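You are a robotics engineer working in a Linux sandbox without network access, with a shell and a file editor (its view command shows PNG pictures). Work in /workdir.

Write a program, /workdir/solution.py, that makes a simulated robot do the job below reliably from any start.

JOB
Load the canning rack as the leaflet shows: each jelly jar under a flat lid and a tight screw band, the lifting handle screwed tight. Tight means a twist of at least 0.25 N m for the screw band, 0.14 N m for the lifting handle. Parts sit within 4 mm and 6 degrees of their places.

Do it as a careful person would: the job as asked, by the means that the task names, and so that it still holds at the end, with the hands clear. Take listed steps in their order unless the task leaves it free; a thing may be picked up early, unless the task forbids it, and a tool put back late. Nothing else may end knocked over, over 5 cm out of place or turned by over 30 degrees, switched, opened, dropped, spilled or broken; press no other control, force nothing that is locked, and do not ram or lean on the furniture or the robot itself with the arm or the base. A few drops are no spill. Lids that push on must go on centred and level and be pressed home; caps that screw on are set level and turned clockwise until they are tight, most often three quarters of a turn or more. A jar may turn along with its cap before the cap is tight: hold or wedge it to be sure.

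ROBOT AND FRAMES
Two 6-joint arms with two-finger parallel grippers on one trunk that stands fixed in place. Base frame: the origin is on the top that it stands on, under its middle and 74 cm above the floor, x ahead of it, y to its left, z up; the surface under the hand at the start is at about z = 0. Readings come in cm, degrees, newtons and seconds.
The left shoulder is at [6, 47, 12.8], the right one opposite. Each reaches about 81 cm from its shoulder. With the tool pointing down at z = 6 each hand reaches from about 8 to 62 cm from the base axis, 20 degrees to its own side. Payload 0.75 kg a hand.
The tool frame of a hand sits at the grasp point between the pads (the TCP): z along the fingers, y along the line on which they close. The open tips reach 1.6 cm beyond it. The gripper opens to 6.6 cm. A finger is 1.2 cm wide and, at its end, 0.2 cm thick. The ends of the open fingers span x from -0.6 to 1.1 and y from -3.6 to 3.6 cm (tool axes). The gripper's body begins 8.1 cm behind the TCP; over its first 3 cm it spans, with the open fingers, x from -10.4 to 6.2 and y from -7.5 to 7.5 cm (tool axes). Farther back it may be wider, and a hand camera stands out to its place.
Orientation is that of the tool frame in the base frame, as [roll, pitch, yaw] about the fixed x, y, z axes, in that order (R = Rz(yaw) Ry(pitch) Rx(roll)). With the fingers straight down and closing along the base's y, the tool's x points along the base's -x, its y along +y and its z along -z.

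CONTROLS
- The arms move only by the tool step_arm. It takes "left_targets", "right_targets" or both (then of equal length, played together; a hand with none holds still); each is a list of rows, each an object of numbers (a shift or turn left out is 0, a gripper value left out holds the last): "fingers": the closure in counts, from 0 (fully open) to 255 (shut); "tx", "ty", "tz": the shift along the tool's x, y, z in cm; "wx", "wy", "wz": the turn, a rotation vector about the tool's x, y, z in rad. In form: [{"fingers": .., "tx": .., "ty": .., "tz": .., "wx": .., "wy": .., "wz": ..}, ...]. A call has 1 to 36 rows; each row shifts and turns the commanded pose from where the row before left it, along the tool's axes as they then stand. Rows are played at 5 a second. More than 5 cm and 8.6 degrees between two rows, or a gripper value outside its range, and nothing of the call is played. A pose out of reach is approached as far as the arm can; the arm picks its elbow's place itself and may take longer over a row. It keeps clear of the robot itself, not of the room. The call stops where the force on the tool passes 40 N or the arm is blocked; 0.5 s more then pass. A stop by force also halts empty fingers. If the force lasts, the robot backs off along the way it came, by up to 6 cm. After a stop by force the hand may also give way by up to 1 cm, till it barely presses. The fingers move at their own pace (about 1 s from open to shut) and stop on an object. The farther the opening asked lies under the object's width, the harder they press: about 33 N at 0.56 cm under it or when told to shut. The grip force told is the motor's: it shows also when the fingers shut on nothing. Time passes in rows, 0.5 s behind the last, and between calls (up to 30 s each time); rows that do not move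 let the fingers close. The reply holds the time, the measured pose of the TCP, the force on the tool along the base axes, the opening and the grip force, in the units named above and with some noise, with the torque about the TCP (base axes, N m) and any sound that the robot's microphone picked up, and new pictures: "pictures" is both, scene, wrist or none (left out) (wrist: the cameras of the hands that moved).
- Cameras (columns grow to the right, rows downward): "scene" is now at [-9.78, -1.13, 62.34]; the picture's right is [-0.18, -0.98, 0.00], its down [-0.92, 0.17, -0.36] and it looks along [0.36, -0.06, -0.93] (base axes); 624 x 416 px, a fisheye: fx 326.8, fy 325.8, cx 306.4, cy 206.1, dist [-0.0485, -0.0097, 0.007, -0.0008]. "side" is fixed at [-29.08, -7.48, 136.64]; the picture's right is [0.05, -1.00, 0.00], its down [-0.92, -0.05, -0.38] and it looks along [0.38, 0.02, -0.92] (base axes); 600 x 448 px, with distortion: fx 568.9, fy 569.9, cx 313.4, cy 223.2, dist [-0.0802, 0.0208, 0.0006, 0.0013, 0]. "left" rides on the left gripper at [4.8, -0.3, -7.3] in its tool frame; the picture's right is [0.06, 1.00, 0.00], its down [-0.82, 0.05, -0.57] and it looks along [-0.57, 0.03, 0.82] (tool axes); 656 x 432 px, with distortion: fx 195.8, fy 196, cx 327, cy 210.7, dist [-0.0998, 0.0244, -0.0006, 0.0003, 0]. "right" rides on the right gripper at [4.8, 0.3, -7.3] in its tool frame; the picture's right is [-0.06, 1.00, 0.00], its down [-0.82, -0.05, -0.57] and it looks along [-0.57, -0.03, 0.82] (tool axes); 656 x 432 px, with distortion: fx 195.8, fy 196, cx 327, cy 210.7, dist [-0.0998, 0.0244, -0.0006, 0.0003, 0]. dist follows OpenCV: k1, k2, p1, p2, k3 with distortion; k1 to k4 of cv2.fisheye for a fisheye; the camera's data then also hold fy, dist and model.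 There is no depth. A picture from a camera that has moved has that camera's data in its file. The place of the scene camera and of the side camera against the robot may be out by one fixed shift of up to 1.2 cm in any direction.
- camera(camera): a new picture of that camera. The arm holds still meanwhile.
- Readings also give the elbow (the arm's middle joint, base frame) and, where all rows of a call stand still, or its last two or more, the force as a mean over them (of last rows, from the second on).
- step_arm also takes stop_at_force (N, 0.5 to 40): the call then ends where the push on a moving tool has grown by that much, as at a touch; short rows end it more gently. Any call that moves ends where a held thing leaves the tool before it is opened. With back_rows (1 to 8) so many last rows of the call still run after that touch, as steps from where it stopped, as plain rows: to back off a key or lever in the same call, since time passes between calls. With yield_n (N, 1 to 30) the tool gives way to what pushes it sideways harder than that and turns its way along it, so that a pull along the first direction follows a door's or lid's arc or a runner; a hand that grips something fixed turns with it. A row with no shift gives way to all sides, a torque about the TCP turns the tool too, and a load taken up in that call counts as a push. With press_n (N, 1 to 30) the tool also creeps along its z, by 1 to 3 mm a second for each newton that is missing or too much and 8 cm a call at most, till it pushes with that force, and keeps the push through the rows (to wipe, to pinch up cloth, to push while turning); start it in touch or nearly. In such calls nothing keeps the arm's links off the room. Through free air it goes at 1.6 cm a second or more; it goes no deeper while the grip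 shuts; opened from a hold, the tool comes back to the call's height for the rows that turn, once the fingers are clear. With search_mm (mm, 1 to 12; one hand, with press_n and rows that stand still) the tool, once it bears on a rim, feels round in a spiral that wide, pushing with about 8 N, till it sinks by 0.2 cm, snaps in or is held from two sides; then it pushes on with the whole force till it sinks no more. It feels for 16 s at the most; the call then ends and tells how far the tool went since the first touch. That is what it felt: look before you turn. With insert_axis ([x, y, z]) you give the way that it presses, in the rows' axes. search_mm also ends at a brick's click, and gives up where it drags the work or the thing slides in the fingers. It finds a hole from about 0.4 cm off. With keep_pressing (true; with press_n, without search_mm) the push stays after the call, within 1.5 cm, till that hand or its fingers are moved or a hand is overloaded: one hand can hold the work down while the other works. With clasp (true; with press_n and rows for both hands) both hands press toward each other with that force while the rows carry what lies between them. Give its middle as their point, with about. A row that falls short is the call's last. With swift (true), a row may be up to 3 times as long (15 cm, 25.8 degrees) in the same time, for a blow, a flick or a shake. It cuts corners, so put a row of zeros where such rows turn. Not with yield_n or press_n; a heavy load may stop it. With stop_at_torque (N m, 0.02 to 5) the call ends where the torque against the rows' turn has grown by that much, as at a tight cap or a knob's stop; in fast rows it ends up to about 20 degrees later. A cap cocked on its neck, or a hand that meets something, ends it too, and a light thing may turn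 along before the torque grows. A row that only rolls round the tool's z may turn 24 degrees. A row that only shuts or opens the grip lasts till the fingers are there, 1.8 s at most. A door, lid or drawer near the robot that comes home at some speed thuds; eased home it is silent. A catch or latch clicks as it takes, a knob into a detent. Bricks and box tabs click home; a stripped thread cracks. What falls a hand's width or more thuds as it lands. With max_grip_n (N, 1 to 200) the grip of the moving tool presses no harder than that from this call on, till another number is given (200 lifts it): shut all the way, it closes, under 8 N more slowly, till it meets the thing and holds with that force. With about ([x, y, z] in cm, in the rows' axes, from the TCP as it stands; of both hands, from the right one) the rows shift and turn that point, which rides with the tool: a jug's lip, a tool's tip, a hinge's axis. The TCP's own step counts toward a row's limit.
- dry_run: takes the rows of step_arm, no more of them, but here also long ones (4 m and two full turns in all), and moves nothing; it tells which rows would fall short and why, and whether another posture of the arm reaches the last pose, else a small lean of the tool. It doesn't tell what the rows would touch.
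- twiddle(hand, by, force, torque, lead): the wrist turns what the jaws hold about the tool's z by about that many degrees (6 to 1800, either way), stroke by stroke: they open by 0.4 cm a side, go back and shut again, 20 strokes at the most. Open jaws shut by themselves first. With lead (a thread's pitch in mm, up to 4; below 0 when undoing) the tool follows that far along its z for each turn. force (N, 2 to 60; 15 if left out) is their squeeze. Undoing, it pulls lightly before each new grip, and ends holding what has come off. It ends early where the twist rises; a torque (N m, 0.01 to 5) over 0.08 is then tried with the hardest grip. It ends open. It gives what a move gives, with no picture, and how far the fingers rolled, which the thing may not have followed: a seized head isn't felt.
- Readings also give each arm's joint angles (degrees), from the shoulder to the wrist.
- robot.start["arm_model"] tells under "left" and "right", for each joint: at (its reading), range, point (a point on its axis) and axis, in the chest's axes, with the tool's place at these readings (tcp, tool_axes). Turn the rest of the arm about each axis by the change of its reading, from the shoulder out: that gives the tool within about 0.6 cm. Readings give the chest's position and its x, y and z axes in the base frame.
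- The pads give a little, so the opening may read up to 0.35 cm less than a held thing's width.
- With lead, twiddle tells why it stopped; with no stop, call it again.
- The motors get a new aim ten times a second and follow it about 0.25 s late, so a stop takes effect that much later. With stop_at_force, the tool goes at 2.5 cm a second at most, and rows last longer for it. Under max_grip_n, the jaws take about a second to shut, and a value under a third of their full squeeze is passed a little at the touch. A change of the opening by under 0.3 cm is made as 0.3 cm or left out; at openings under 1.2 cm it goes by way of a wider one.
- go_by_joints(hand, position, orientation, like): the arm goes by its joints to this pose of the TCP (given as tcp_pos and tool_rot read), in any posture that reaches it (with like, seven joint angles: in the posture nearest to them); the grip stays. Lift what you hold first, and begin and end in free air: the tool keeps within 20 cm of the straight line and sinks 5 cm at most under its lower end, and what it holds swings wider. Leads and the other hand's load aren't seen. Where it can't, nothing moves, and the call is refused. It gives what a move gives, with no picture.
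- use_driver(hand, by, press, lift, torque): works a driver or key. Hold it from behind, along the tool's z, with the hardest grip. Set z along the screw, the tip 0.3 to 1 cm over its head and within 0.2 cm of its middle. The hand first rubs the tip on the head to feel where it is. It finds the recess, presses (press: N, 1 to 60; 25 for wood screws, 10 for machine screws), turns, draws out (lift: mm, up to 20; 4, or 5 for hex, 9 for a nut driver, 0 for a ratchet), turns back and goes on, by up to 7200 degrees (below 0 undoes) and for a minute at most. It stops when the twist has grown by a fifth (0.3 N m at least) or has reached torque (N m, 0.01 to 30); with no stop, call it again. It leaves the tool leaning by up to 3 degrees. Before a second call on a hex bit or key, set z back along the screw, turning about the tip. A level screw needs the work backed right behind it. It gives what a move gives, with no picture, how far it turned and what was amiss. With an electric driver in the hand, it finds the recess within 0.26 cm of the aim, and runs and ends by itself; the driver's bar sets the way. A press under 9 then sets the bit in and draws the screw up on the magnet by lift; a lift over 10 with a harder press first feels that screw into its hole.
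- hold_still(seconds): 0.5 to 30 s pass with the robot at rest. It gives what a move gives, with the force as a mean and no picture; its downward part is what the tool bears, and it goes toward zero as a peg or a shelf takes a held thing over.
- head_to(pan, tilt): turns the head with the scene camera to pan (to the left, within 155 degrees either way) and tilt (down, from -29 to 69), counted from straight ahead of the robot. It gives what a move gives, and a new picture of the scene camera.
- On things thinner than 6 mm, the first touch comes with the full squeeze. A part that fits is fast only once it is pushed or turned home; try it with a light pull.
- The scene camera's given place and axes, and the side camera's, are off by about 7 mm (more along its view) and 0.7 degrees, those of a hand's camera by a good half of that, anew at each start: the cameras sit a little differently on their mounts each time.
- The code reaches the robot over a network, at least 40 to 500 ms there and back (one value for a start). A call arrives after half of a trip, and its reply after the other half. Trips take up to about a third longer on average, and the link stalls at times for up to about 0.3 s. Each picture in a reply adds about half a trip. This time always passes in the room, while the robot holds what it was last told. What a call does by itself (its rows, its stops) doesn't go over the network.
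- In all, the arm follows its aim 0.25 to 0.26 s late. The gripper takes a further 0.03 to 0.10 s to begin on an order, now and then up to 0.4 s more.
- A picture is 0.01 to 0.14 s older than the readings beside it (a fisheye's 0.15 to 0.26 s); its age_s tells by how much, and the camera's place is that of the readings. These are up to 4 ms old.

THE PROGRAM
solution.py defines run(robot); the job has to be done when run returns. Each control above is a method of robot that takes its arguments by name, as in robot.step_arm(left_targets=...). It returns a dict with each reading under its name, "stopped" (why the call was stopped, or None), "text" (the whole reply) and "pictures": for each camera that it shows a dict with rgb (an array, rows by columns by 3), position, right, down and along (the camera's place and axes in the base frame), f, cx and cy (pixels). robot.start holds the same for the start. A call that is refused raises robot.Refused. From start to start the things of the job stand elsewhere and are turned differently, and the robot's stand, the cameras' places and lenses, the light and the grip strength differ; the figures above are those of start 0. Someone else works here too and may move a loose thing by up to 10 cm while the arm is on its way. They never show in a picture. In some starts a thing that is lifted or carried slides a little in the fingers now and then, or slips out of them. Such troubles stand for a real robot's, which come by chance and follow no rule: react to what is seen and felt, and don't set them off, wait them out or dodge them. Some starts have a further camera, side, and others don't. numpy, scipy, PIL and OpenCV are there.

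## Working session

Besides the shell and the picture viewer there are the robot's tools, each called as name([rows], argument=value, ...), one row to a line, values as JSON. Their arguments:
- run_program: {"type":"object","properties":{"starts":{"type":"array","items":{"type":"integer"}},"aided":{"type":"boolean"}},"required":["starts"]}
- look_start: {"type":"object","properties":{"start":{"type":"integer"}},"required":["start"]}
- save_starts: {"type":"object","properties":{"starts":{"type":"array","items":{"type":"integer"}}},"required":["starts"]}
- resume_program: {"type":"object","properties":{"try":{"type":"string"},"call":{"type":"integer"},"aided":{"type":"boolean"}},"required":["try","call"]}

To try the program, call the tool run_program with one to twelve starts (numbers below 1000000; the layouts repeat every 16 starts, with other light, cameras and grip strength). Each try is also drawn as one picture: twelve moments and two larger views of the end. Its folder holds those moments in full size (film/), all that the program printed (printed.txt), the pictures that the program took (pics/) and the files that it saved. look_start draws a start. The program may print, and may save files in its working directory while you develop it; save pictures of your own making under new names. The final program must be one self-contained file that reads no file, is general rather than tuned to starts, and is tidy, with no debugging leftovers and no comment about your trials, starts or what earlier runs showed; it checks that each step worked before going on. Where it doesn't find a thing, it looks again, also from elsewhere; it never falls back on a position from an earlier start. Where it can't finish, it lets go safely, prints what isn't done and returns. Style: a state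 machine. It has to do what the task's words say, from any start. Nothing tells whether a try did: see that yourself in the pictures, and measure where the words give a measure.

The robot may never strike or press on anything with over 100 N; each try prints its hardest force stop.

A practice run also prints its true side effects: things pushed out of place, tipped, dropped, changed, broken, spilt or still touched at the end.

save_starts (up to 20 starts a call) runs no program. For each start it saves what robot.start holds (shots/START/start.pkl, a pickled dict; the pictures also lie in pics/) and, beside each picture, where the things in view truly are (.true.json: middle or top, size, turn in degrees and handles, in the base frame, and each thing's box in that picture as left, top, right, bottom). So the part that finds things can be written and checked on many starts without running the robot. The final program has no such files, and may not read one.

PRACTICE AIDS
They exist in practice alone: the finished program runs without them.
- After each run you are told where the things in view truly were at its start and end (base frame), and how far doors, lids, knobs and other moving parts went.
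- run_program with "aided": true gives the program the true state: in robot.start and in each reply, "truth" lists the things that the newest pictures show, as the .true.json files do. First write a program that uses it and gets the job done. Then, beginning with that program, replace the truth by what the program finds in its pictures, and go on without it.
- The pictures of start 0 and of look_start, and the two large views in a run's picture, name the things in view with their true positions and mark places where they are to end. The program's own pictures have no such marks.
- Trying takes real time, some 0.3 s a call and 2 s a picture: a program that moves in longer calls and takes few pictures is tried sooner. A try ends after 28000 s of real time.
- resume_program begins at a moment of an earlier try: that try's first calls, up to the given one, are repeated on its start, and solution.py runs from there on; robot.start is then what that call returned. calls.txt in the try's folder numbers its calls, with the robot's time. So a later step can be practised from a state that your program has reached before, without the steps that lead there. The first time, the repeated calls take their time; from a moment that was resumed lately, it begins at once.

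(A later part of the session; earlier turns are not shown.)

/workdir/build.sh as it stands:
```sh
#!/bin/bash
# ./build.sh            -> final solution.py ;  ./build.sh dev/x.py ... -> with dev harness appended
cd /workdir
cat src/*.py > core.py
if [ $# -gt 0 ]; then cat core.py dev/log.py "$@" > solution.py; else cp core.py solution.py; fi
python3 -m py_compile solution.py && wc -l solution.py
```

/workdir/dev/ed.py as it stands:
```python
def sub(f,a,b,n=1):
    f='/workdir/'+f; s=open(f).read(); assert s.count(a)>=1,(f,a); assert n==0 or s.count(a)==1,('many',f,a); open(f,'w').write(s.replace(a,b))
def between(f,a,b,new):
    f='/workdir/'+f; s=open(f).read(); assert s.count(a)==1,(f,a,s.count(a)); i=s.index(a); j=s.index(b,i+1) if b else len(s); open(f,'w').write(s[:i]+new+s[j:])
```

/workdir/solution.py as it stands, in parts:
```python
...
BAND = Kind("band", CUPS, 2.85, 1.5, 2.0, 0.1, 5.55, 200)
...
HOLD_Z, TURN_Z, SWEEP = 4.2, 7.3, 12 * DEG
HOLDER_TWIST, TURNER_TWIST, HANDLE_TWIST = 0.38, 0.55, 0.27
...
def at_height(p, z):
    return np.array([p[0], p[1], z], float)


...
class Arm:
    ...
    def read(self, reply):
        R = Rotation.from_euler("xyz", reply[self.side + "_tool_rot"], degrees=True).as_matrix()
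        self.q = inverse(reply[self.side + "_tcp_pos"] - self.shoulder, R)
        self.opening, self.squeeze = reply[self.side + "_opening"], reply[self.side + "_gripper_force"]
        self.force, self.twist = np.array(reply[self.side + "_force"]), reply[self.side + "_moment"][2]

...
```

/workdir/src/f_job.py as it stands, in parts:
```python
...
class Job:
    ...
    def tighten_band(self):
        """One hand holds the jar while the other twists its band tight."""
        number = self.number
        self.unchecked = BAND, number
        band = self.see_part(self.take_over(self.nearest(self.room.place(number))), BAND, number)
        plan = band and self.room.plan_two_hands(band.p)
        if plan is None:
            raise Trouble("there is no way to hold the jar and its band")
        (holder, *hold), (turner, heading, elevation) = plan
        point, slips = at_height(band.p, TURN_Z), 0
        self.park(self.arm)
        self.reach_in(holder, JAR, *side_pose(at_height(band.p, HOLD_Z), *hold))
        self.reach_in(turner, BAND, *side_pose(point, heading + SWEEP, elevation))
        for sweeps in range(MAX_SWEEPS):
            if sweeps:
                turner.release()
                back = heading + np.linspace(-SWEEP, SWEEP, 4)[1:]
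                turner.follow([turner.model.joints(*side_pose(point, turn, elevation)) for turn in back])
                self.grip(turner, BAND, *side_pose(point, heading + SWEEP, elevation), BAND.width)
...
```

```bash
cd /workdir && sed -n 330,562p src/f_job.py; sed -n 628,720p src/f_job.py
```

```text
            if self.room.empty(kind):
                return self.assign(kind)
            if slack:
                self.number = slack[self.troubles % len(slack)]
                return self.tighten_band
        return self.finish

    def slack(self, kind):
        """The places where a part of this kind is yet to be screwed tight."""
        return [number for number in kind.places if kind in SCREWED and (kind, number) not in self.tight]

    def setters(self, kind, number):
        """The arms that can set a part on a place of the rack."""
        target = Thing(kind, at_height(self.room.place(number), TOUCH_Z[kind]))
        able = [arm for arm in self.arms if self.room.can_grip(arm, target)]
        return able or [self.nearest(target.p)]

    def assign(self, kind):
        """Pairs a loose part with an empty place, so that few parts have to change hands."""
        things, empty = self.room.loose(kind), self.room.empty(kind)
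        if not things:
            raise Trouble(f"no {kind.name} is to be seen")
        things = [thing for thing in things if thing.astray] or things
        takers = [[arm for arm in self.arms if self.room.can_grip(arm, thing, spare=0)] for thing in things]
        setters = [self.setters(kind, number) for number in empty]
        far = [gap(thing.p, self.calibration.rack) for thing in things]
        cost = np.array([[way if set(take) & set(put) else 0.99 * way + (100 if take else 1000) for put in setters]
                         for way, take in zip(far, takers)])
        pairs = zip(*linear_sum_assignment(cost))
        row, column = min(pairs, key=lambda pair: cost[pair] - 150 * (len(takers[pair[0]]) == 2))
        self.thing, self.number = things[row], empty[column]
        able = takers[row] or [arm for arm in self.arms if self.room.plan_grip(arm, self.thing)]
        if self.thing.looks < 2 and (self.thing.astray or not able or kind in self.room.upset):
            return self.examine
        if self.thing.astray or not able:
            return self.fetch_anyhow
        place = self.room.place(self.number)
        self.take_over(min(able, key=lambda arm: (arm not in setters[column], gap(arm.shoulder, place))))
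        return self.fetch

    def examine(self):
        """Finds out exactly how the chosen part lies."""
        self.look_round(self.thing.kind, self.thing.middle)
        return self.lost_sight(self.thing)

    def lost_sight(self, thing):
        """The state to go on with after a part was not found where it was thought to be."""
        if thing in self.room.things:
            self.room.things.remove(thing)
        if all(gap(thing.middle, other.middle) > 4 for other in self.room.loose(thing.kind)):
            self.room.phantoms.append(thing)
            self.room.mishaps.append((self.arm.p, self.arm.R))
        return self.survey if self.room.missing() else self.choose

    # ------------------------------------------------------------ states: carrying

    def draw_rack(self):
        """Slides the empty rack, by its stud, to where the hands reach all its places."""
        arm, shift = self.take_over(self.nearest(self.calibration.rack)), self.room.plan_shift()
        above = at_height(self.calibration.rack, self.cruising_height(arm) + 3)
        R = arm.eased(above, facing(arm.bearing(above)))
        self.travel(arm, above, R)
        if not arm.check_rack(arm.look()):
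            raise Trouble("the rack is not to be seen")
        p = at_height(self.calibration.rack, RACK.grip - PAD_Z) - R @ [RACK.offset, 0, PAD_Z]
        arm.set_fingers(opening_for(RACK.width))
        arm.move(entry_of(RACK, p, R), R, step=1.0)
        self.grip(arm, RACK, p, R, RACK.width)
        arm.move(p + shift, R, step=0.5)
        self.calibration.put_rack(self.calibration.rack + shift)
        self.withdraw(arm, 10, opening_for(RACK.width))
        arm.release()
        arm.check_rack(arm.look())
        return self.survey

    def fetch(self):
        """Picks up the chosen part, after seeing it twice in the same place."""
        arm, thing, liked = self.arm, self.thing, 0.0
        for looks in range(6):
            pose = self.room.plan_grip(arm, thing, liked) if not thing.astray else None
            if pose is None:
                return self.choose
            entry, liked = entry_of(thing.kind, *pose), wrap(heading_of(-pose[1][:, 0]) - arm.bearing(thing.p))
            if looks > 1 and gap(entry, arm.p) < 0.8 and angle_between(pose[1], arm.R) < 5 * DEG:
                break
            height = entry[2] if looks else max(entry[2] + 2, self.cruising_height(arm))
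            self.travel(arm, at_height(entry, height), pose[1])
            before, thing = thing, self.spot_again(arm, thing)
            if thing is None:
                return self.lost_sight(before)
        else:
            raise Trouble(f"the hand does not get over the {thing.kind.name}")
        self.room.things.remove(thing)
        self.grip(arm, thing.kind, *pose, thing.kind.width)
        self.lift(arm, thing)
        arm.load.p[2] += max(TIP - arm.load.p[2], 0) * (thing.kind is LID)
        return self.deliver

    def deliver(self):
        """Decides where the held part goes."""
        arm, kind = self.arm, self.arm.load.kind
        if self.number not in self.room.empty(kind):
            self.number = self.room.empty(kind)[0]
        if lean(-arm.load.axis) > 32 * DEG:
            return self.lay_down
        early = any(self.room.empty(other) for other in LEAFLET_ORDER[:LEAFLET_ORDER.index(kind)])
        if ill_held(arm.load) or early or self.fumbles > 1 or arm not in self.setters(kind, self.number):
            return self.relay
        return self.put_in_rack

    def taker(self, arm):
        """The hand that is to rack the part that arm holds."""
        return arm if arm in self.setters(arm.load.kind, self.number) else self.other(arm)

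    def relay(self):
        """Sets the part down where the hand that is to rack it can take it straight from above."""
        arm, kind = self.arm, self.arm.load.kind
        plan = self.room.plan_relay(arm, self.taker(arm))
        if plan is None:
            raise Trouble(f"there is no room to pass the {kind.name} on")
        spot, heading = plan
        self.set_down(arm, spot.p, heading, 0.3)
        self.room.things.append(spot)
        self.let_go(arm, kind)
        return self.choose

    def put_in_rack(self):
        """Sets the held part on its place in the rack, after a fresh look at that place."""
        arm, kind, number = self.arm, self.arm.load.kind, self.number
        below = BELOW.get(kind)
        for view, rack_seen in self.view_place(arm, number):
            self.see_load(arm, view)
            seen = below and measure(view, self.room.part(below, number))
            if seen or (rack_seen and not below):
                break
        else:
            self.unchecked = below and (below, number)
            raise Trouble(f"the place for the {kind.name} is not to be seen")
        point = at_height(seen.p if below else self.room.place(number), TOUCH_Z[kind])
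        if below:
            self.room.record(number, seen)
        if kind is BAND and rack_seen:
            point = (point + at_height(self.room.part(JAR, number).p, TOUCH_Z[kind])) / 2
        liked = 160 * DEG if kind in SCREWED else wrap(arm.heading - arm.bearing(point))
        plan = self.room.plan_heading(arm, arm.load, point, liked, spare=-0.5)
        if plan is None:
            raise Trouble(f"the place for the {kind.name} is out of reach")
        self.unchecked = kind, number
        entry = {JAR: CUP_Z, HANDLE: STUD_Z}.get(kind, TOUCH_Z[LID] + 0.3)
        if not self.set_down(arm, point, plan[1], entry, wary=kind is BAND and self.idle < PATIENCE / 3):
            self.unchecked = below, number
            return self.choose
        self.room.record(number, Thing(kind, point))
        arm.load = None
        if kind in SCREWED:
            return self.screw_band if kind is BAND else self.screw_handle
        self.let_go(arm, kind)
        return self.choose

    def fetch_anyhow(self):
        """Picks up a part that is astray or hard to get at, after seeing that it is still there."""
        thing = self.thing
        plan = self.room.plan_any_grip(thing)
        if plan is None:
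            thing.looks = 1
            raise Trouble(f"the {thing.kind.name} cannot be gripped where it is")
        arm, p, R, width = plan
        above, entry = approach(thing, p, R)
        self.rise(self.take_over(arm), 17)
        self.swing(arm, above, arm.eased(above, R))
        arm.set_fingers(opening_for(width))
        arm.move(entry, R, step=1.0)
        seen = shifted(self.room.screen(arm.look()), thing, spread=0.5)
        if seen.score < 0.35:
            arm.release()
            self.park(arm)
            return self.lost_sight(thing)
        self.room.things.remove(thing)
        shift = (seen.p - thing.p) * (seen.score > 0.7)
        self.grip(arm, thing.kind, p + shift, R, width, slack=0.7)
        self.lift(arm, thing.moved(thing.middle + shift, thing.axis))
        return self.lay_down

    def lay_down(self):
        """Lays the held part on a free spot as upright as the hand allows, to be taken from above after that."""
        arm = self.arm
        plan = self.room.plan_laying(arm, self.taker(arm)) or self.room.plan_laying(arm, arm)
        if plan is None:
            raise Trouble(f"there is no room to lay the {arm.load.kind.name} down")
        (spot, heading), tilt = plan, laying(arm.load)[0]
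        p, R = laid(arm.load, spot.p, heading)
        self.rise(arm, 17)
        self.swing(arm, p + 9 * UP, R)
        arm.move(p + 3 * UP, R)
        if arm.load.kind is HANDLE and not tilt:
            self.see_load(arm, arm.look())
            p, R = laid(arm.load, spot.p, heading)
        arm.move(p + 1.2 * UP, R)
        arm.settle(p + 1.2 * UP, R, across=0.15)
        arm.creep(p - 0.5 * UP * (tilt not in TOPPLING), R, -UP, step=0.3)
        spot.astray = tilt > 0
        self.room.things.append(spot)
        self.room.mishaps += [(p, R)] * (tilt >= 90)
        self.withdraw(arm, 6)
        self.park(arm)
        return self.choose

    # ------------------------------------------------------------ states: screwing

    def take_hold(self):
        """Grips a band or the handle in the rack again, with the wrist wound back."""
        arm, kind = self.take_over(self.nearest(self.thing.p)), self.thing.kind
        self.unchecked = kind, self.number
        plan = self.room.plan_heading(arm, hold_of(kind), self.thing.p, liked=160 * DEG, spare=-0.5)
        if plan is None:
            raise Trouble(f"the {kind.name} in the rack cannot be gripped")
        p, R = pose_for(hold_of(kind), self.thing.p, plan[1])
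        self.travel(arm, entry_of(kind, p, R), R)
        self.grip(arm, kind, p, R, kind.width)
        return self.screw_band if kind is BAND else self.screw_handle

    def screw_band(self):
        """Runs a band down its thread with one hand, pressing so that the jar does not turn along."""
        arm, axis = self.arm, self.room.part(BAND, self.number).p
        self.rounds[self.number] += 1
        for stroke in range(3):
            if stroke:
                self.wind_back(arm, BAND, axis)
            for roll in np.linspace(arm.aim[5], JOINT_HIGH[5], 4)[1:]:
                arm.screw(axis, roll, 7.0)
        self.withdraw(arm, 2.5)
        return self.choose


    # ------------------------------------------------------------ states: ending, well or not

    def recover(self):
        """Frees the hands that carry nothing, then starts again from a fresh look at the table."""
        for arm in sorted(self.arms, key=lambda arm: -arm.p[2]):
            arm.relax()
            if arm.load is not None and arm.still_holds():
                self.fumbles += 1
            elif arm.p[2] < self.room.ceiling() + TIP + 1 or arm.opening < FULL_OPENING - 0.3:
                self.withdraw(arm, 6 if lean(-arm.R[:, 2]) > 12 * DEG else 3)
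                self.park(arm)
        return self.survey

    def finish(self):
        for arm in self.arms:
            self.park(arm)
        twists = ", ".join(f"{kind.name} {twist:.2f}" for (kind, _), twist in self.tight.items())
        print(f"The rack is loaded. Twists felt, in N m: {twists}.")

    def give_up(self):
        """Sets down what is held, clears the hands and tells what is left to do."""
        for arm in self.arms:
            for step in (self.set_aside, self.clear_hand):
                try:
                    step(arm)
                except Exception as trouble:
                    print(f"give_up: {trouble}")
        for kind in LEAFLET_ORDER:
            if self.room.empty(kind) or self.slack(kind):
                print(f"Not done: {kind.name}s: {len(self.room.empty(kind))} not in place, {len(self.slack(kind))} not tight.")

    def set_aside(self, arm):
        """Lowers a load, as it is held, onto a free spot of the table."""
        for spot in self.room.free_spots(arm.load.kind, [arm])[:1] if arm.load else ():
            self.park(arm)
            R = facing(arm.bearing(spot.p))
            p = at_height(spot.p, -(outline_of(arm.load) @ R[2]).min())
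            self.travel(arm, p + 1.5 * UP, R)
            arm.creep(p - 0.3 * UP, R, -UP, step=0.4)

    def clear_hand(self, arm):
        self.withdraw(arm, 4)
        self.park(arm)


def run(robot):
    job = Job(robot)
    while job.state:
        job.step()
```

```bash
cd /workdir && grep -n "TWIST\|MAX_SWEEPS\|^SWEEP" src/*.py | head -20; cat dev/tight.py
```

```text
src/a_geometry.py:83:HOLDER_TWIST, TURNER_TWIST, HANDLE_TWIST = 0.38, 0.55, 0.27
src/a_geometry.py:85:MAX_SWEEPS, MAX_HANDLE_STEPS = 20, 170
src/f_job.py:576:        for sweeps in range(MAX_SWEEPS):
src/f_job.py:583:            slips += held + turned > 0.8 * (HOLDER_TWIST + TURNER_TWIST)
src/f_job.py:584:            if (held > HOLDER_TWIST and turned > TURNER_TWIST) or slips == 3:
src/f_job.py:607:            if -holder.twist > HOLDER_TWIST and turner.twist > TURNER_TWIST:
src/f_job.py:620:            stiff = stiff + 1 if arm.twist > 0.6 * HANDLE_TWIST else 0
src/f_job.py:621:            if arm.twist > HANDLE_TWIST or (stiff > 3 and arm.twist > 0.75 * HANDLE_TWIST):
"""per two-hand tightening: true relative turn of band against jar vs. the sweep"""
import sys, re, glob
sys.path.insert(0,'/workdir')
import numpy as np
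exec(open('/workdir/dev/log.py').read())
def w(a): return (a+180)%360-180
def go(d):
    L=readlog(d); T=[(n,o['truth']) for name,k,o,n in L if o and o.get('pictures') and o.get('truth')]
    V=open(d+'/verbose.txt').read().split('\n'); eps=[]; cur=None
    for l in V:
        m=re.match(r'(\d+) t=\d+ (\w+)',l)
        if m:
            cur=dict(n0=int(m.group(1)),seq=[],grips=[]) if m.group(2)=='tighten_band' else None
            if cur: eps.append(cur)
        elif cur is not None:
            m=re.search(r'(\d+) two hands turner (\S+) holder (\S+)',l)
            if m: cur['seq'].append((int(m.group(1)),float(m.group(2)),float(m.group(3))))
            m=re.search(r'measure band \S.*-> band \[([^\]]*)\]',l)
            if m: cur['p']=np.array(m.group(1).split(),float)
            m=re.search(r'grip (\w+) (\S+) (\S+) moved .* M \[([^\]]*)\]',l)
            if m: cur['grips'].append((float(m.group(3)),float(m.group(4).split()[2])))
    for e in eps:
        if not e['seq']: continue
        def at(tr,name):
            c=[t for t in tr if t['name']==name and np.hypot(*(np.array(t['centre'][:2])-e['p'][:2]))<1.5]
            return c[0] if c else None
        ok=[(n,at(tr,'screw band'),at(tr,'homemade jelly jar')) for n,tr in T]; ok=[x for x in ok if x[1] and x[2]]
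        b=[x for x in ok if x[0]<e['seq'][0][0]]; a=[x for x in ok if x[0]>e['seq'][-1][0]]
        if not a or not b: continue
        b,a=b[-1],a[0]
        db,dj=-w(a[1]['yaw']-b[1]['yaw']),-w(a[2]['yaw']-b[2]['yaw'])
        print(d[-3:],e['n0'],'steps',len(e['seq']),'sweep',4*len(e['seq']),'band %d jar %d rel %d'%(db,dj,db-dj),'z',b[1]['centre'][2],a[1]['centre'][2],'N',e['grips'][0][0],'base',e['grips'][0][1],' '.join('%.2f/%.2f'%(x[1],-x[2]) for x in e['seq'][-8:]))
for p in sys.argv[1:]:
    for d in sorted(glob.glob('/workdir/runs/'+p+'_*')): go(d)
```

```bash
cd /workdir && python3 - <<'EOF'
exec(open('/workdir/dev/ed.py').read())
sub('src/f_job.py', "point, slips = at_height(band.p, TURN_Z), 0\n", "point, slips, firmest = at_height(band.p, TURN_Z), 0, 0.0\n")
sub('src/f_job.py', """            slips += held + turned > 0.8 * (HOLDER_TWIST + TURNER_TWIST)
            if (held > HOLDER_TWIST and turned > TURNER_TWIST) or slips == 3:
                self.tight[BAND, number] = held
                break
""", """            firm, firmest = held > HOLDER_TWIST and turned > TURNER_TWIST, max(firmest, held)
            slips += held + turned > 0.8 * (HOLDER_TWIST + TURNER_TWIST)
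            if firm or slips >= 3:
                self.tight[BAND, number] = firmest
            if firm or slips >= (3 if firmest > HOLDER_TWIST else 7):
                break
""")
EOF
./build.sh && md5sum solution.py && diff solution.py old/v9/solution.py; timeout 300 python3 dev/fake.py 0 2 2>&1 | tail -8; md5sum solution.py
```

```text
2313 solution.py
337dc7d5bda13f5e5129230571ab9884  solution.py
2206c2206
<         point, slips, firmest = at_height(band.p, TURN_Z), 0, 0.0
---
>         point, slips = at_height(band.p, TURN_Z), 0
2217d2216
<             firm, firmest = held > HOLDER_TWIST and turned > TURNER_TWIST, max(firmest, held)
2219,2221c2218,2219
<             if firm or slips >= 3:
<                 self.tight[BAND, number] = firmest
<             if firm or slips >= (3 if firmest > HOLDER_TWIST else 7):
---
>             if (held > HOLDER_TWIST and turned > TURNER_TWIST) or slips == 3:
>                 self.tight[BAND, number] = held
0 L0 OK calls 901 rows 4556 cpu 15 {'relay': 3, 'survey': 2, 'search': 0, 'recover': 0, 'examine': 1, 'fetch_anyhow': 1, 'draw_rack': 0} [28.8  0. ]
1 L1 OK calls 956 rows 4418 cpu 15 {'relay': 6, 'survey': 2, 'search': 0, 'recover': 0, 'examine': 1, 'fetch_anyhow': 1, 'draw_rack': 0} [35.1 10.6]
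337dc7d5bda13f5e5129230571ab9884  solution.py
```

run_program(starts=[322,323,324,325,326,327,328,329])

```text
start 322: the program ran to its end; ended at 1797 s after 1108 calls; force stops 0; side effects: none; picture: runs/033_start322/film.png
truly, at the start (base frame, cm): canning rack middle [31.6, -8.4, 1.7], turned -91.0 degrees; homemade jelly jar middle [24.5, 7.2, 3.3], turned -114.0 degrees; flat lid middle [30.0, -25.9, 1.7], turned -90.0 degrees; homemade jelly jar middle [3.9, 9.4, 3.3], turned -108.0 degrees; flat lid middle [30.1, -33.9, 1.7], turned -90.0 degrees; homemade jelly jar middle [23.4, 24.1, 3.3], turned -113.0 degrees; flat lid middle [30.1, -41.9, 1.7], turned -90.0 degrees; homemade jelly jar middle [10.3, 32.6, 3.3], turned 177.0 degrees; flat lid middle [30.1, -49.9, 1.7], turned -90.0 degrees; screw band middle [20.8, -24.3, 0.7], turned -79.0 degrees; screw band middle [3.3, -13.5, 0.7], turned -18.0 degrees; screw band middle [38.3, -57.9, 0.7], turned 81.0 degrees; screw band middle [21.7, -39.3, 0.7], turned -5.0 degrees; lifting handle middle [43.3, 17.4, 1.5], turned 82.0 degrees; lid board middle [30.1, -37.9, 0.7], turned -90.0 degrees; leaflet middle [59.1, -22.4, 13.3], turned -94.0 degrees
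truly, at the end (base frame, cm): canning rack middle [31.6, -8.4, 1.7], turned -91.0 degrees; homemade jelly jar middle [27.0, -3.7, 4.0], turned -15.0 degrees; flat lid middle [27.0, -3.8, 7.3], turned -12.0 degrees; homemade jelly jar middle [36.1, -13.0, 4.0], turned 43.0 degrees; flat lid middle [36.2, -3.8, 7.3], turned 134.0 degrees; homemade jelly jar middle [26.8, -12.9, 4.0], turned -50.0 degrees; flat lid middle [36.1, -13.0, 7.3], turned 88.0 degrees; homemade jelly jar middle [36.3, -3.8, 4.0], turned -44.0 degrees; flat lid middle [26.8, -12.9, 7.3], turned 80.0 degrees; screw band middle [36.3, -3.8, 7.0], turned -72.0 degrees; screw band middle [27.0, -3.7, 7.0], turned 1.0 degrees; screw band middle [36.1, -13.0, 7.0], turned 159.0 degrees; screw band middle [26.8, -12.9, 7.0], turned 54.0 degrees; lifting handle middle [31.6, -8.4, 7.7], turned 160.0 degrees; lid board middle [30.1, -37.9, 0.7], turned -90.0 degrees; leaflet middle [59.1, -22.4, 13.3], turned -94.0 degrees
The rack is loaded. Twists felt, in N m: band 0.62, band 0.47, band 0.63, band 0.48, handle 0.29.

start 323: the program ran to its end; ended at 1724 s after 1075 calls; force stops 0; side effects: none; picture: runs/033_start323/film.png
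truly, at the start (base frame, cm): canning rack middle [30.6, 1.9, 1.7], turned -78.0 degrees; homemade jelly jar middle [12.2, 15.8, 3.3], turned 10.0 degrees; flat lid middle [28.2, -15.5, 1.7], turned -88.0 degrees; homemade jelly jar middle [19.4, 37.9, 3.3], turned 17.0 degrees; flat lid middle [28.5, -23.5, 1.7], turned -88.0 degrees; homemade jelly jar middle [21.7, 20.5, 3.3], turned -50.0 degrees; flat lid middle [28.7, -31.5, 1.7], turned -88.0 degrees; homemade jelly jar middle [39.1, 28.8, 3.3], turned 115.0 degrees; flat lid middle [28.9, -39.5, 1.7], turned -88.0 degrees; screw band middle [10.6, -0.9, 0.7], turned -11.0 degrees; screw band middle [43.1, -31.0, 0.7], turned -29.0 degrees; screw band middle [16.8, -33.7, 0.7], turned -102.0 degrees; screw band middle [17.7, -18.0, 0.7], turned 162.0 degrees; lifting handle middle [14.3, 30.5, 1.5], turned 174.0 degrees; lid board middle [28.6, -27.5, 0.7], turned -88.0 degrees; leaflet middle [60.9, 4.0, 13.3], turned -99.0 degrees
truly, at the end (base frame, cm): canning rack middle [30.7, 2.0, 1.7], turned -78.0 degrees; homemade jelly jar middle [34.2, 7.4, 4.0], turned 138.0 degrees; flat lid middle [36.1, -1.5, 7.3], turned 157.0 degrees; homemade jelly jar middle [36.2, -1.5, 4.0], turned -168.0 degrees; flat lid middle [27.3, -3.5, 7.3], turned 30.0 degrees; homemade jelly jar middle [25.2, 5.5, 4.0], turned 79.0 degrees; flat lid middle [34.2, 7.3, 7.3], turned 57.0 degrees; homemade jelly jar middle [27.2, -3.5, 4.0], turned -138.0 degrees; flat lid middle [25.2, 5.4, 7.3], turned -164.0 degrees; screw band middle [34.2, 7.4, 7.0], turned -18.0 degrees; screw band middle [27.2, -3.5, 7.0], turned 17.0 degrees; screw band middle [25.2, 5.5, 7.0], turned -48.0 degrees; screw band middle [36.2, -1.5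, 7.0], turned 164.0 degrees; lifting handle middle [30.7, 2.0, 7.7], turned -154.0 degrees; lid board middle [28.6, -27.5, 0.7], turned -88.0 degrees
put_in_rack: the left hand was stopped: stopped in row 8 (left hand): the held thing left the tool; the commanded pose is now the measured one
The rack is loaded. Twists felt, in N m: band 0.59, band 0.49, band 0.52, band 0.40, handle 0.38.

start 324: the program ran to its end; ended at 2255 s after 1360 calls; force stops 0; side effects: none; picture: runs/033_start324/film.png
truly, at the start (base frame, cm): canning rack middle [34.2, -10.3, 1.7], turned 90.0 degrees; homemade jelly jar middle [25.3, 15.4, 3.3], turned 119.0 degrees; flat lid middle [29.6, -25.5, 1.7], turned -88.0 degrees; homemade jelly jar middle [12.0, 14.6, 3.3], turned -106.0 degrees; flat lid middle [29.9, -33.5, 1.7], turned -88.0 degrees; homemade jelly jar middle [36.3, 8.2, 3.3], turned -175.0 degrees; flat lid middle [30.2, -41.4, 1.7], turned -88.0 degrees; homemade jelly jar middle [44.7, 18.9, 3.3], turned 107.0 degrees; flat lid middle [30.5, -49.4, 1.7], turned -88.0 degrees; screw band middle [21.1, -32.5, 0.7], turned -118.0 degrees; screw band middle [19.8, -42.2, 0.7], turned 122.0 degrees; screw band middle [16.0, -58.0, 0.7], turned -10.0 degrees; screw band middle [47.7, -50.7, 0.7], turned -126.0 degrees; lifting handle middle [17.9, 31.5, 1.5], turned -32.0 degrees; lid board middle [30.0, -37.5, 0.7], turned -88.0 degrees
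truly, at the end (base frame, cm): canning rack middle [34.0, -10.2, 1.7], turned 89.0 degrees; homemade jelly jar middle [29.3, -14.7, 4.0], turned -179.0 degrees; flat lid middle [29.5, -5.6, 7.3], turned -133.0 degrees; homemade jelly jar middle [38.6, -5.8, 4.0], turned 136.0 degrees; flat lid middle [38.5, -5.8, 7.3], turned 132.0 degrees; homemade jelly jar middle [38.6, -14.9, 4.0], turned 22.0 degrees; flat lid middle [29.3, -14.7, 7.3], turned 59.0 degrees; homemade jelly jar middle [29.5, -5.6, 4.0], turned 108.0 degrees; flat lid middle [38.5, -14.8, 7.3], turned -140.0 degrees; screw band middle [38.6, -14.9, 7.0], turned -89.0 degrees; screw band middle [38.6, -5.8, 7.0], turned 164.0 degrees; screw band middle [29.3, -14.7, 7.0], turned -91.0 degrees; screw band middle [29.5, -5.6, 7.0], turned -54.0 degrees; lifting handle middle [34.0, -10.2, 7.7], turned -168.0 degrees; lid board middle [30.0, -37.5, 0.7], turned -88.0 degrees; leaflet middle [63.1, -17.2, 13.3], turned -96.0 degrees
put_in_rack: the right hand was stopped: stopped in row 5 (right hand): the held thing left the tool; the commanded pose is now the measured one
put_in_rack: the right hand was stopped: stopped in row 11 (right hand): the held thing left the tool; the commanded pose is now the measured one
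fetch: the right hand was stopped: out of reach
fetch: the right hand was stopped: out of reach
lay_down: the left hand was stopped: stopped in row 8 (left hand): the held thing left the tool; the commanded pose is now the measured one
The rack is loaded. Twists felt, in N m: band 0.41, band 0.63, band 0.50, band 0.57, handle 0.29.

start 325: the program ran to its end; ended at 2539 s after 1311 calls; force stops 0; side effects: none; picture: runs/033_start325/film.png
truly, at the start (base frame, cm): canning rack middle [26.2, 10.5, 1.7], turned 95.0 degrees; homemade jelly jar middle [-1.4, 22.3, 3.3], turned 111.0 degrees; flat lid middle [26.0, -7.1, 1.7], turned -90.0 degrees; homemade jelly jar middle [13.9, 29.5, 3.3], turned 13.0 degrees; flat lid middle [25.9, -15.1, 1.7], turned -90.0 degrees; homemade jelly jar middle [19.4, 46.4, 3.3], turned -68.0 degrees; flat lid middle [25.8, -23.1, 1.7], turned -90.0 degrees; homemade jelly jar middle [29.2, 30.1, 3.3], turned -105.0 degrees; flat lid middle [25.8, -31.1, 1.7], turned -90.0 degrees; screw band middle [7.6, -9.5, 0.7], turned 103.0 degrees; screw band middle [45.8, -14.7, 0.7], turned -177.0 degrees; screw band middle [7.7, -31.8, 0.7], turned -153.0 degrees; screw band middle [17.1, -34.4, 0.7], turned -86.0 degrees; lifting handle middle [26.6, 50.7, 1.5], turned 71.0 degrees; leaflet middle [53.3, 13.2, 13.3], turned -81.0 degrees; lid board middle [25.9, -19.1, 0.7], turned -90.0 degrees
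truly, at the end (base frame, cm): canning rack middle [26.3, 10.4, 1.7], turned 95.0 degrees; homemade jelly jar middle [30.3, 15.5, 4.0], turned -94.0 degrees; flat lid middle [22.2, 5.5, 7.3], turned 7.0 degrees; homemade jelly jar middle [21.3, 14.6, 4.0], turned 164.0 degrees; flat lid middle [31.2, 6.3, 7.3], turned -167.0 degrees; homemade jelly jar middle [31.3, 6.3, 4.0], turned 63.0 degrees; flat lid middle [21.4, 14.7, 7.3], turned -80.0 degrees; homemade jelly jar middle [22.2, 5.5, 4.0], turned 88.0 degrees; flat lid middle [30.3, 15.5, 7.3], turned -69.0 degrees; screw band middle [30.3, 15.5, 7.0], turned 126.0 degrees; screw band middle [22.2, 5.5, 7.0], turned 4.0 degrees; screw band middle [21.3, 14.6, 7.0], turned -113.0 degrees; screw band middle [31.3, 6.3, 7.0], turned -10.0 degrees; lifting handle middle [26.3, 10.4, 7.7], turned -155.0 degrees; lid board middle [25.9, -19.1, 0.7], turned -90.0 degrees; leaflet middle [53.3, 13.2, 13.3], turned -81.0 degrees
relay: the left hand was stopped: stopped in row 5 (left hand): the held thing left the tool; the commanded pose is now the measured one
fetch_anyhow: the left hand was stopped: out of reach
fetch_anyhow: the left hand was stopped: out of reach
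fetch_anyhow: the left hand was stopped: out of reach
fetch: the right hand was stopped: out of reach
fetch: the right hand was stopped: out of reach
fetch_anyhow: the left hand was stopped: stopped in row 3 (left hand): the held thing left the tool; the commanded pose is now the measured one
The rack is loaded. Twists felt, in N m: band 0.51, band 0.44, band 0.44, band 0.43, handle 0.28.

start 326: the program ran to its end; ended at 2108 s after 1273 calls; force stops 0; side effects: none; picture: runs/033_start326/film.png
truly, at the start (base frame, cm): canning rack middle [31.4, 8.5, 1.7], turned 90.0 degrees; homemade jelly jar middle [10.3, 9.3, 3.3], turned -176.0 degrees; flat lid middle [30.9, -8.7, 1.7], turned -93.0 degrees; homemade jelly jar middle [16.6, 34.5, 3.3], turned 76.0 degrees; flat lid middle [30.5, -16.7, 1.7], turned -93.0 degrees; homemade jelly jar middle [22.4, 49.3, 3.3], turned -176.0 degrees; flat lid middle [30.1, -24.7, 1.7], turned -93.0 degrees; homemade jelly jar middle [34.7, 38.2, 3.3], turned 22.0 degrees; flat lid middle [29.7, -32.7, 1.7], turned -93.0 degrees; screw band middle [46.4, -14.5, 0.7], turned -48.0 degrees; screw band middle [7.2, -16.6, 0.7], turned -3.0 degrees; screw band middle [10.5, -1.5, 0.7], turned -163.0 degrees; screw band middle [9.3, -28.9, 0.7], turned 116.0 degrees; lifting handle middle [21.4, 25.2, 1.5], turned -33.0 degrees; lid board middle [30.3, -20.7, 0.7], turned -93.0 degrees; leaflet middle [56.7, 14.5, 13.3], turned -88.0 degrees
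truly, at the end (base frame, cm): canning rack middle [31.3, 8.4, 1.7], turned 90.0 degrees; homemade jelly jar middle [35.8, 13.0, 4.0], turned -103.0 degrees; flat lid middle [26.6, 3.9, 7.3], turned 14.0 degrees; homemade jelly jar middle [26.6, 3.9, 4.0], turned -34.0 degrees; flat lid middle [35.9, 3.9, 7.3], turned 23.0 degrees; homemade jelly jar middle [35.9, 3.9, 4.0], turned -165.0 degrees; flat lid middle [26.7, 13.0, 7.3], turned 56.0 degrees; homemade jelly jar middle [26.6, 13.0, 4.0], turned 83.0 degrees; flat lid middle [35.8, 13.0, 7.3], turned -69.0 degrees; screw band middle [26.6, 3.9, 7.0], turned 136.0 degrees; screw band middle [26.6, 13.0, 7.0], turned 30.0 degrees; screw band middle [35.9, 3.9, 7.0], turned 147.0 degrees; screw band middle [35.8, 13.0, 7.0], turned 152.0 degrees; lifting handle middle [31.3, 8.4, 7.7], turned 171.0 degrees; lid board middle [30.3, -20.7, 0.7], turned -93.0 degrees; leaflet middle [56.7, 14.5, 13.3], turned -88.0 degrees
put_in_rack: the left hand was stopped: stopped in row 5 (left hand): the held thing left the tool; the commanded pose is now the measured one
The rack is loaded. Twists felt, in N m: band 0.48, band 0.49, band 0.43, band 0.41, handle 0.31.

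start 327: the program ran to its end; ended at 1615 s after 943 calls; force stops 0; side effects: none; picture: runs/033_start327/film.png
truly, at the start (base frame, cm): canning rack middle [28.8, 0.0, 1.7], turned -90.0 degrees; homemade jelly jar middle [23.5, 18.5, 3.3], turned 86.0 degrees; flat lid middle [30.6, -19.2, 1.7], turned -89.0 degrees; homemade jelly jar middle [29.0, 42.3, 3.3], turned -153.0 degrees; flat lid middle [30.8, -27.2, 1.7], turned -89.0 degrees; homemade jelly jar middle [39.4, 18.2, 3.3], turned -94.0 degrees; flat lid middle [30.9, -35.2, 1.7], turned -89.0 degrees; homemade jelly jar middle [51.4, 23.7, 3.3], turned -120.0 degrees; flat lid middle [31.0, -43.2, 1.7], turned -89.0 degrees; screw band middle [21.3, -17.6, 0.7], turned -85.0 degrees; screw band middle [19.2, -25.8, 0.7], turned 82.0 degrees; screw band middle [6.0, -28.0, 0.7], turned 103.0 degrees; screw band middle [4.6, -11.8, 0.7], turned 123.0 degrees; lifting handle middle [30.5, 26.0, 1.5], turned 164.0 degrees; lid board middle [30.8, -31.2, 0.7], turned -89.0 degrees; leaflet middle [58.8, -10.9, 13.3], turned -80.0 degrees
truly, at the end (base frame, cm): canning rack middle [28.9, -0.1, 1.7], turned -90.0 degrees; homemade jelly jar middle [33.4, 4.5, 4.0], turned -159.0 degrees; flat lid middle [33.4, -4.6, 7.3], turned 80.0 degrees; homemade jelly jar middle [33.5, -4.6, 4.0], turned 34.0 degrees; flat lid middle [24.2, 4.5, 7.3], turned 52.0 degrees; homemade jelly jar middle [24.3, -4.5, 4.0], turned 97.0 degrees; flat lid middle [24.3, -4.5, 7.3], turned 69.0 degrees; homemade jelly jar middle [24.2, 4.5, 4.0], turned -95.0 degrees; flat lid middle [33.5, 4.4, 7.3], turned -10.0 degrees; screw band middle [24.3, -4.5, 7.0], turned -73.0 degrees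; screw band middle [24.2, 4.5, 7.0], turned 107.0 degrees; screw band middle [33.4, 4.5, 7.0], turned 5.0 degrees; screw band middle [33.5, -4.6, 7.0], turned -129.0 degrees; lifting handle middle [28.9, -0.1, 7.7], turned 164.0 degrees; lid board middle [30.8, -31.2, 0.7], turned -89.0 degrees
The rack is loaded. Twists felt, in N m: band 0.53, band 0.57, band 0.47, band 0.57, handle 0.28.

start 328: the program ran to its end; ended at 2169 s after 1211 calls; force stops 0; side effects: none; picture: runs/033_start328/film.png
truly, at the start (base frame, cm): canning rack middle [28.8, 10.0, 1.7], turned -90.0 degrees; homemade jelly jar middle [40.0, 37.1, 3.3], turned 69.0 degrees; flat lid middle [28.3, -6.0, 1.7], turned -83.0 degrees; homemade jelly jar middle [29.9, 39.0, 3.3], turned 82.0 degrees; flat lid middle [29.4, -14.0, 1.7], turned -83.0 degrees; homemade jelly jar middle [30.2, 28.2, 3.3], turned -153.0 degrees; flat lid middle [30.4, -21.9, 1.7], turned -83.0 degrees; homemade jelly jar middle [20.0, 52.3, 3.3], turned -74.0 degrees; flat lid middle [31.4, -29.8, 1.7], turned -83.0 degrees; screw band middle [13.6, 20.5, 0.7], turned -161.0 degrees; screw band middle [42.5, -29.9, 0.7], turned 91.0 degrees; screw band middle [33.6, -39.8, 0.7], turned 156.0 degrees; screw band middle [14.0, -21.7, 0.7], turned -56.0 degrees; lifting handle middle [36.8, 50.3, 1.5], turned -109.0 degrees; lid board middle [29.9, -17.9, 0.7], turned -83.0 degrees; leaflet middle [56.5, 8.8, 13.3], turned -91.0 degrees
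truly, at the end (base frame, cm): canning rack middle [28.8, 10.1, 1.7], turned -91.0 degrees; homemade jelly jar middle [24.1, 5.5, 4.0], turned -127.0 degrees; flat lid middle [24.1, 5.6, 7.3], turned 7.0 degrees; homemade jelly jar middle [24.2, 14.7, 4.0], turned 115.0 degrees; flat lid middle [33.3, 5.5, 7.3], turned -54.0 degrees; homemade jelly jar middle [33.5, 14.6, 4.0], turned -36.0 degrees; flat lid middle [33.5, 14.6, 7.3], turned -13.0 degrees; homemade jelly jar middle [33.3, 5.5, 4.0], turned -148.0 degrees; flat lid middle [24.2, 14.7, 7.3], turned 86.0 degrees; screw band middle [33.3, 5.5, 7.0], turned -152.0 degrees; screw band middle [24.2, 14.7, 7.0], turned 175.0 degrees; screw band middle [33.5, 14.6, 7.0], turned -101.0 degrees; screw band middle [24.1, 5.5, 7.0], turned -47.0 degrees; lifting handle middle [28.8, 10.1, 7.7], turned 174.0 degrees; lid board middle [29.9, -17.9, 0.7], turned -83.0 degrees
fetch: the left hand was stopped: out of reach
put_in_rack: the left hand was stopped: stopped in row 7 (left hand): the held thing left the tool; the commanded pose is now the measured one
The rack is loaded. Twists felt, in N m: band 0.40, band 0.43, band 0.48, band 0.40, handle 0.31.

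start 329: the program ran to its end; ended at 1907 s after 1040 calls; force stops 0; side effects: none; picture: runs/033_start329/film.png
truly, at the start (base frame, cm): canning rack middle [27.4, 10.6, 1.7], turned -87.0 degrees; homemade jelly jar middle [35.8, 29.4, 3.3], turned -27.0 degrees; flat lid middle [35.8, -8.4, 1.7], turned -69.0 degrees; homemade jelly jar middle [23.9, 42.8, 3.3], turned 51.0 degrees; flat lid middle [38.6, -15.9, 1.7], turned -69.0 degrees; homemade jelly jar middle [19.9, 56.4, 3.3], turned 96.0 degrees; flat lid middle [41.5, -23.4, 1.7], turned -69.0 degrees; homemade jelly jar middle [19.0, 31.8, 3.3], turned 58.0 degrees; flat lid middle [44.3, -30.8, 1.7], turned -69.0 degrees; screw band middle [14.3, -7.3, 0.7], turned 55.0 degrees; screw band middle [22.9, -32.3, 0.7], turned -48.0 degrees; screw band middle [24.8, -18.3, 0.7], turned -78.0 degrees; screw band middle [11.8, -22.1, 0.7], turned 41.0 degrees; lifting handle middle [43.5, 41.6, 1.5], turned -130.0 degrees; lid board middle [40.0, -19.6, 0.7], turned -69.0 degrees; leaflet middle [62.6, 9.3, 13.3], turned -81.0 degrees
truly, at the end (base frame, cm): canning rack middle [27.5, 10.8, 1.7], turned -87.0 degrees; homemade jelly jar middle [23.2, 6.1, 4.0], turned -152.0 degrees; flat lid middle [23.2, 6.0, 7.3], turned 89.0 degrees; homemade jelly jar middle [22.7, 15.1, 4.0], turned 91.0 degrees; flat lid middle [32.4, 6.6, 7.3], turned -159.0 degrees; homemade jelly jar middle [32.4, 6.5, 4.0], turned 19.0 degrees; flat lid middle [22.7, 15.1, 7.3], turned -76.0 degrees; homemade jelly jar middle [32.0, 15.5, 4.0], turned 178.0 degrees; flat lid middle [32.0, 15.5, 7.3], turned -40.0 degrees; screw band middle [32.0, 15.5, 7.0], turned 97.0 degrees; screw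 band middle [22.7, 15.1, 7.0], turned 15.0 degrees; screw band middle [32.4, 6.5, 7.0], turned -27.0 degrees; screw band middle [23.2, 6.1, 7.0], turned 63.0 degrees; lifting handle middle [27.5, 10.8, 7.7], turned 36.0 degrees; lid board middle [40.0, -19.6, 0.7], turned -69.0 degrees
The rack is loaded. Twists felt, in N m: band 0.41, band 0.49, band 0.59, band 0.48, handle 0.31.
```

```bash
cd /workdir && md5sum solution.py && mkdir -p old/v10 && cp solution.py src/*.py old/v10/ && ls runs/033_start322 runs/033_start322/film && for s in 322 323 324 325 326 327 328 329; do echo "== $s"; cat runs/033_start$s/printed.txt; done; cat mont.py
```

```text
337dc7d5bda13f5e5129230571ab9884  solution.py
runs/033_start322:
calls.txt
film
film.png
pics
printed.txt
solution.py

runs/033_start322/film:
00_0s.png
01_45s.png
02_100s.png
03_164s.png
04_250s.png
05_387s.png
06_633s.png
07_786s.png
08_969s.png
09_1199s.png
10_1485s.png
11_1797s.png
== 322
The rack is loaded. Twists felt, in N m: band 0.62, band 0.47, band 0.63, band 0.48, handle 0.29.
== 323
put_in_rack: the left hand was stopped: stopped in row 8 (left hand): the held thing left the tool; the commanded pose is now the measured one
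The rack is loaded. Twists felt, in N m: band 0.59, band 0.49, band 0.52, band 0.40, handle 0.38.
== 324
put_in_rack: the right hand was stopped: stopped in row 5 (right hand): the held thing left the tool; the commanded pose is now the measured one
put_in_rack: the right hand was stopped: stopped in row 11 (right hand): the held thing left the tool; the commanded pose is now the measured one
fetch: the right hand was stopped: out of reach
fetch: the right hand was stopped: out of reach
lay_down: the left hand was stopped: stopped in row 8 (left hand): the held thing left the tool; the commanded pose is now the measured one
The rack is loaded. Twists felt, in N m: band 0.41, band 0.63, band 0.50, band 0.57, handle 0.29.
== 325
relay: the left hand was stopped: stopped in row 5 (left hand): the held thing left the tool; the commanded pose is now the measured one
fetch_anyhow: the left hand was stopped: out of reach
fetch_anyhow: the left hand was stopped: out of reach
fetch_anyhow: the left hand was stopped: out of reach
fetch: the right hand was stopped: out of reach
fetch: the right hand was stopped: out of reach
fetch_anyhow: the left hand was stopped: stopped in row 3 (left hand): the held thing left the tool; the commanded pose is now the measured one
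The rack is loaded. Twists felt, in N m: band 0.51, band 0.44, band 0.44, band 0.43, handle 0.28.
== 326
put_in_rack: the left hand was stopped: stopped in row 5 (left hand): the held thing left the tool; the commanded pose is now the measured one
The rack is loaded. Twists felt, in N m: band 0.48, band 0.49, band 0.43, band 0.41, handle 0.31.
== 327
The rack is loaded. Twists felt, in N m: band 0.53, band 0.57, band 0.47, band 0.57, handle 0.28.
== 328
fetch: the left hand was stopped: out of reach
put_in_rack: the left hand was stopped: stopped in row 7 (left hand): the held thing left the tool; the commanded pose is now the measured one
The rack is loaded. Twists felt, in N m: band 0.40, band 0.43, band 0.48, band 0.40, handle 0.31.
== 329
The rack is loaded. Twists felt, in N m: band 0.41, band 0.49, band 0.59, band 0.48, handle 0.31.
import sys, cv2, numpy as np
# usage: mont.py out cols scale files...
out,cols,scale=sys.argv[1],int(sys.argv[2]),float(sys.argv[3])
ims=[]
for f in sys.argv[4:]:
    crop=None
    if '@' in f:
        f,c=f.split('@'); crop=[int(v) for v in c.split(',')]
    im=cv2.imread(f)
    if crop: im=im[crop[1]:crop[3],crop[0]:crop[2]]
    im=cv2.resize(im,None,fx=scale,fy=scale,interpolation=cv2.INTER_CUBIC if scale>1 else cv2.INTER_AREA)
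    cv2.putText(im,f.split('/')[-1][:-4],(4,14),0,0.45,(0,255,255),1)
    ims.append(im)
h=max(i.shape[0] for i in ims); w=max(i.shape[1] for i in ims)
rows=(len(ims)+cols-1)//cols
M=np.zeros((rows*h,cols*w,3),np.uint8)
for k,i in enumerate(ims):
    M[k//cols*h:k//cols*h+i.shape[0],k%cols*w:k%cols*w+i.shape[1]]=i
cv2.imwrite(out,M)
```

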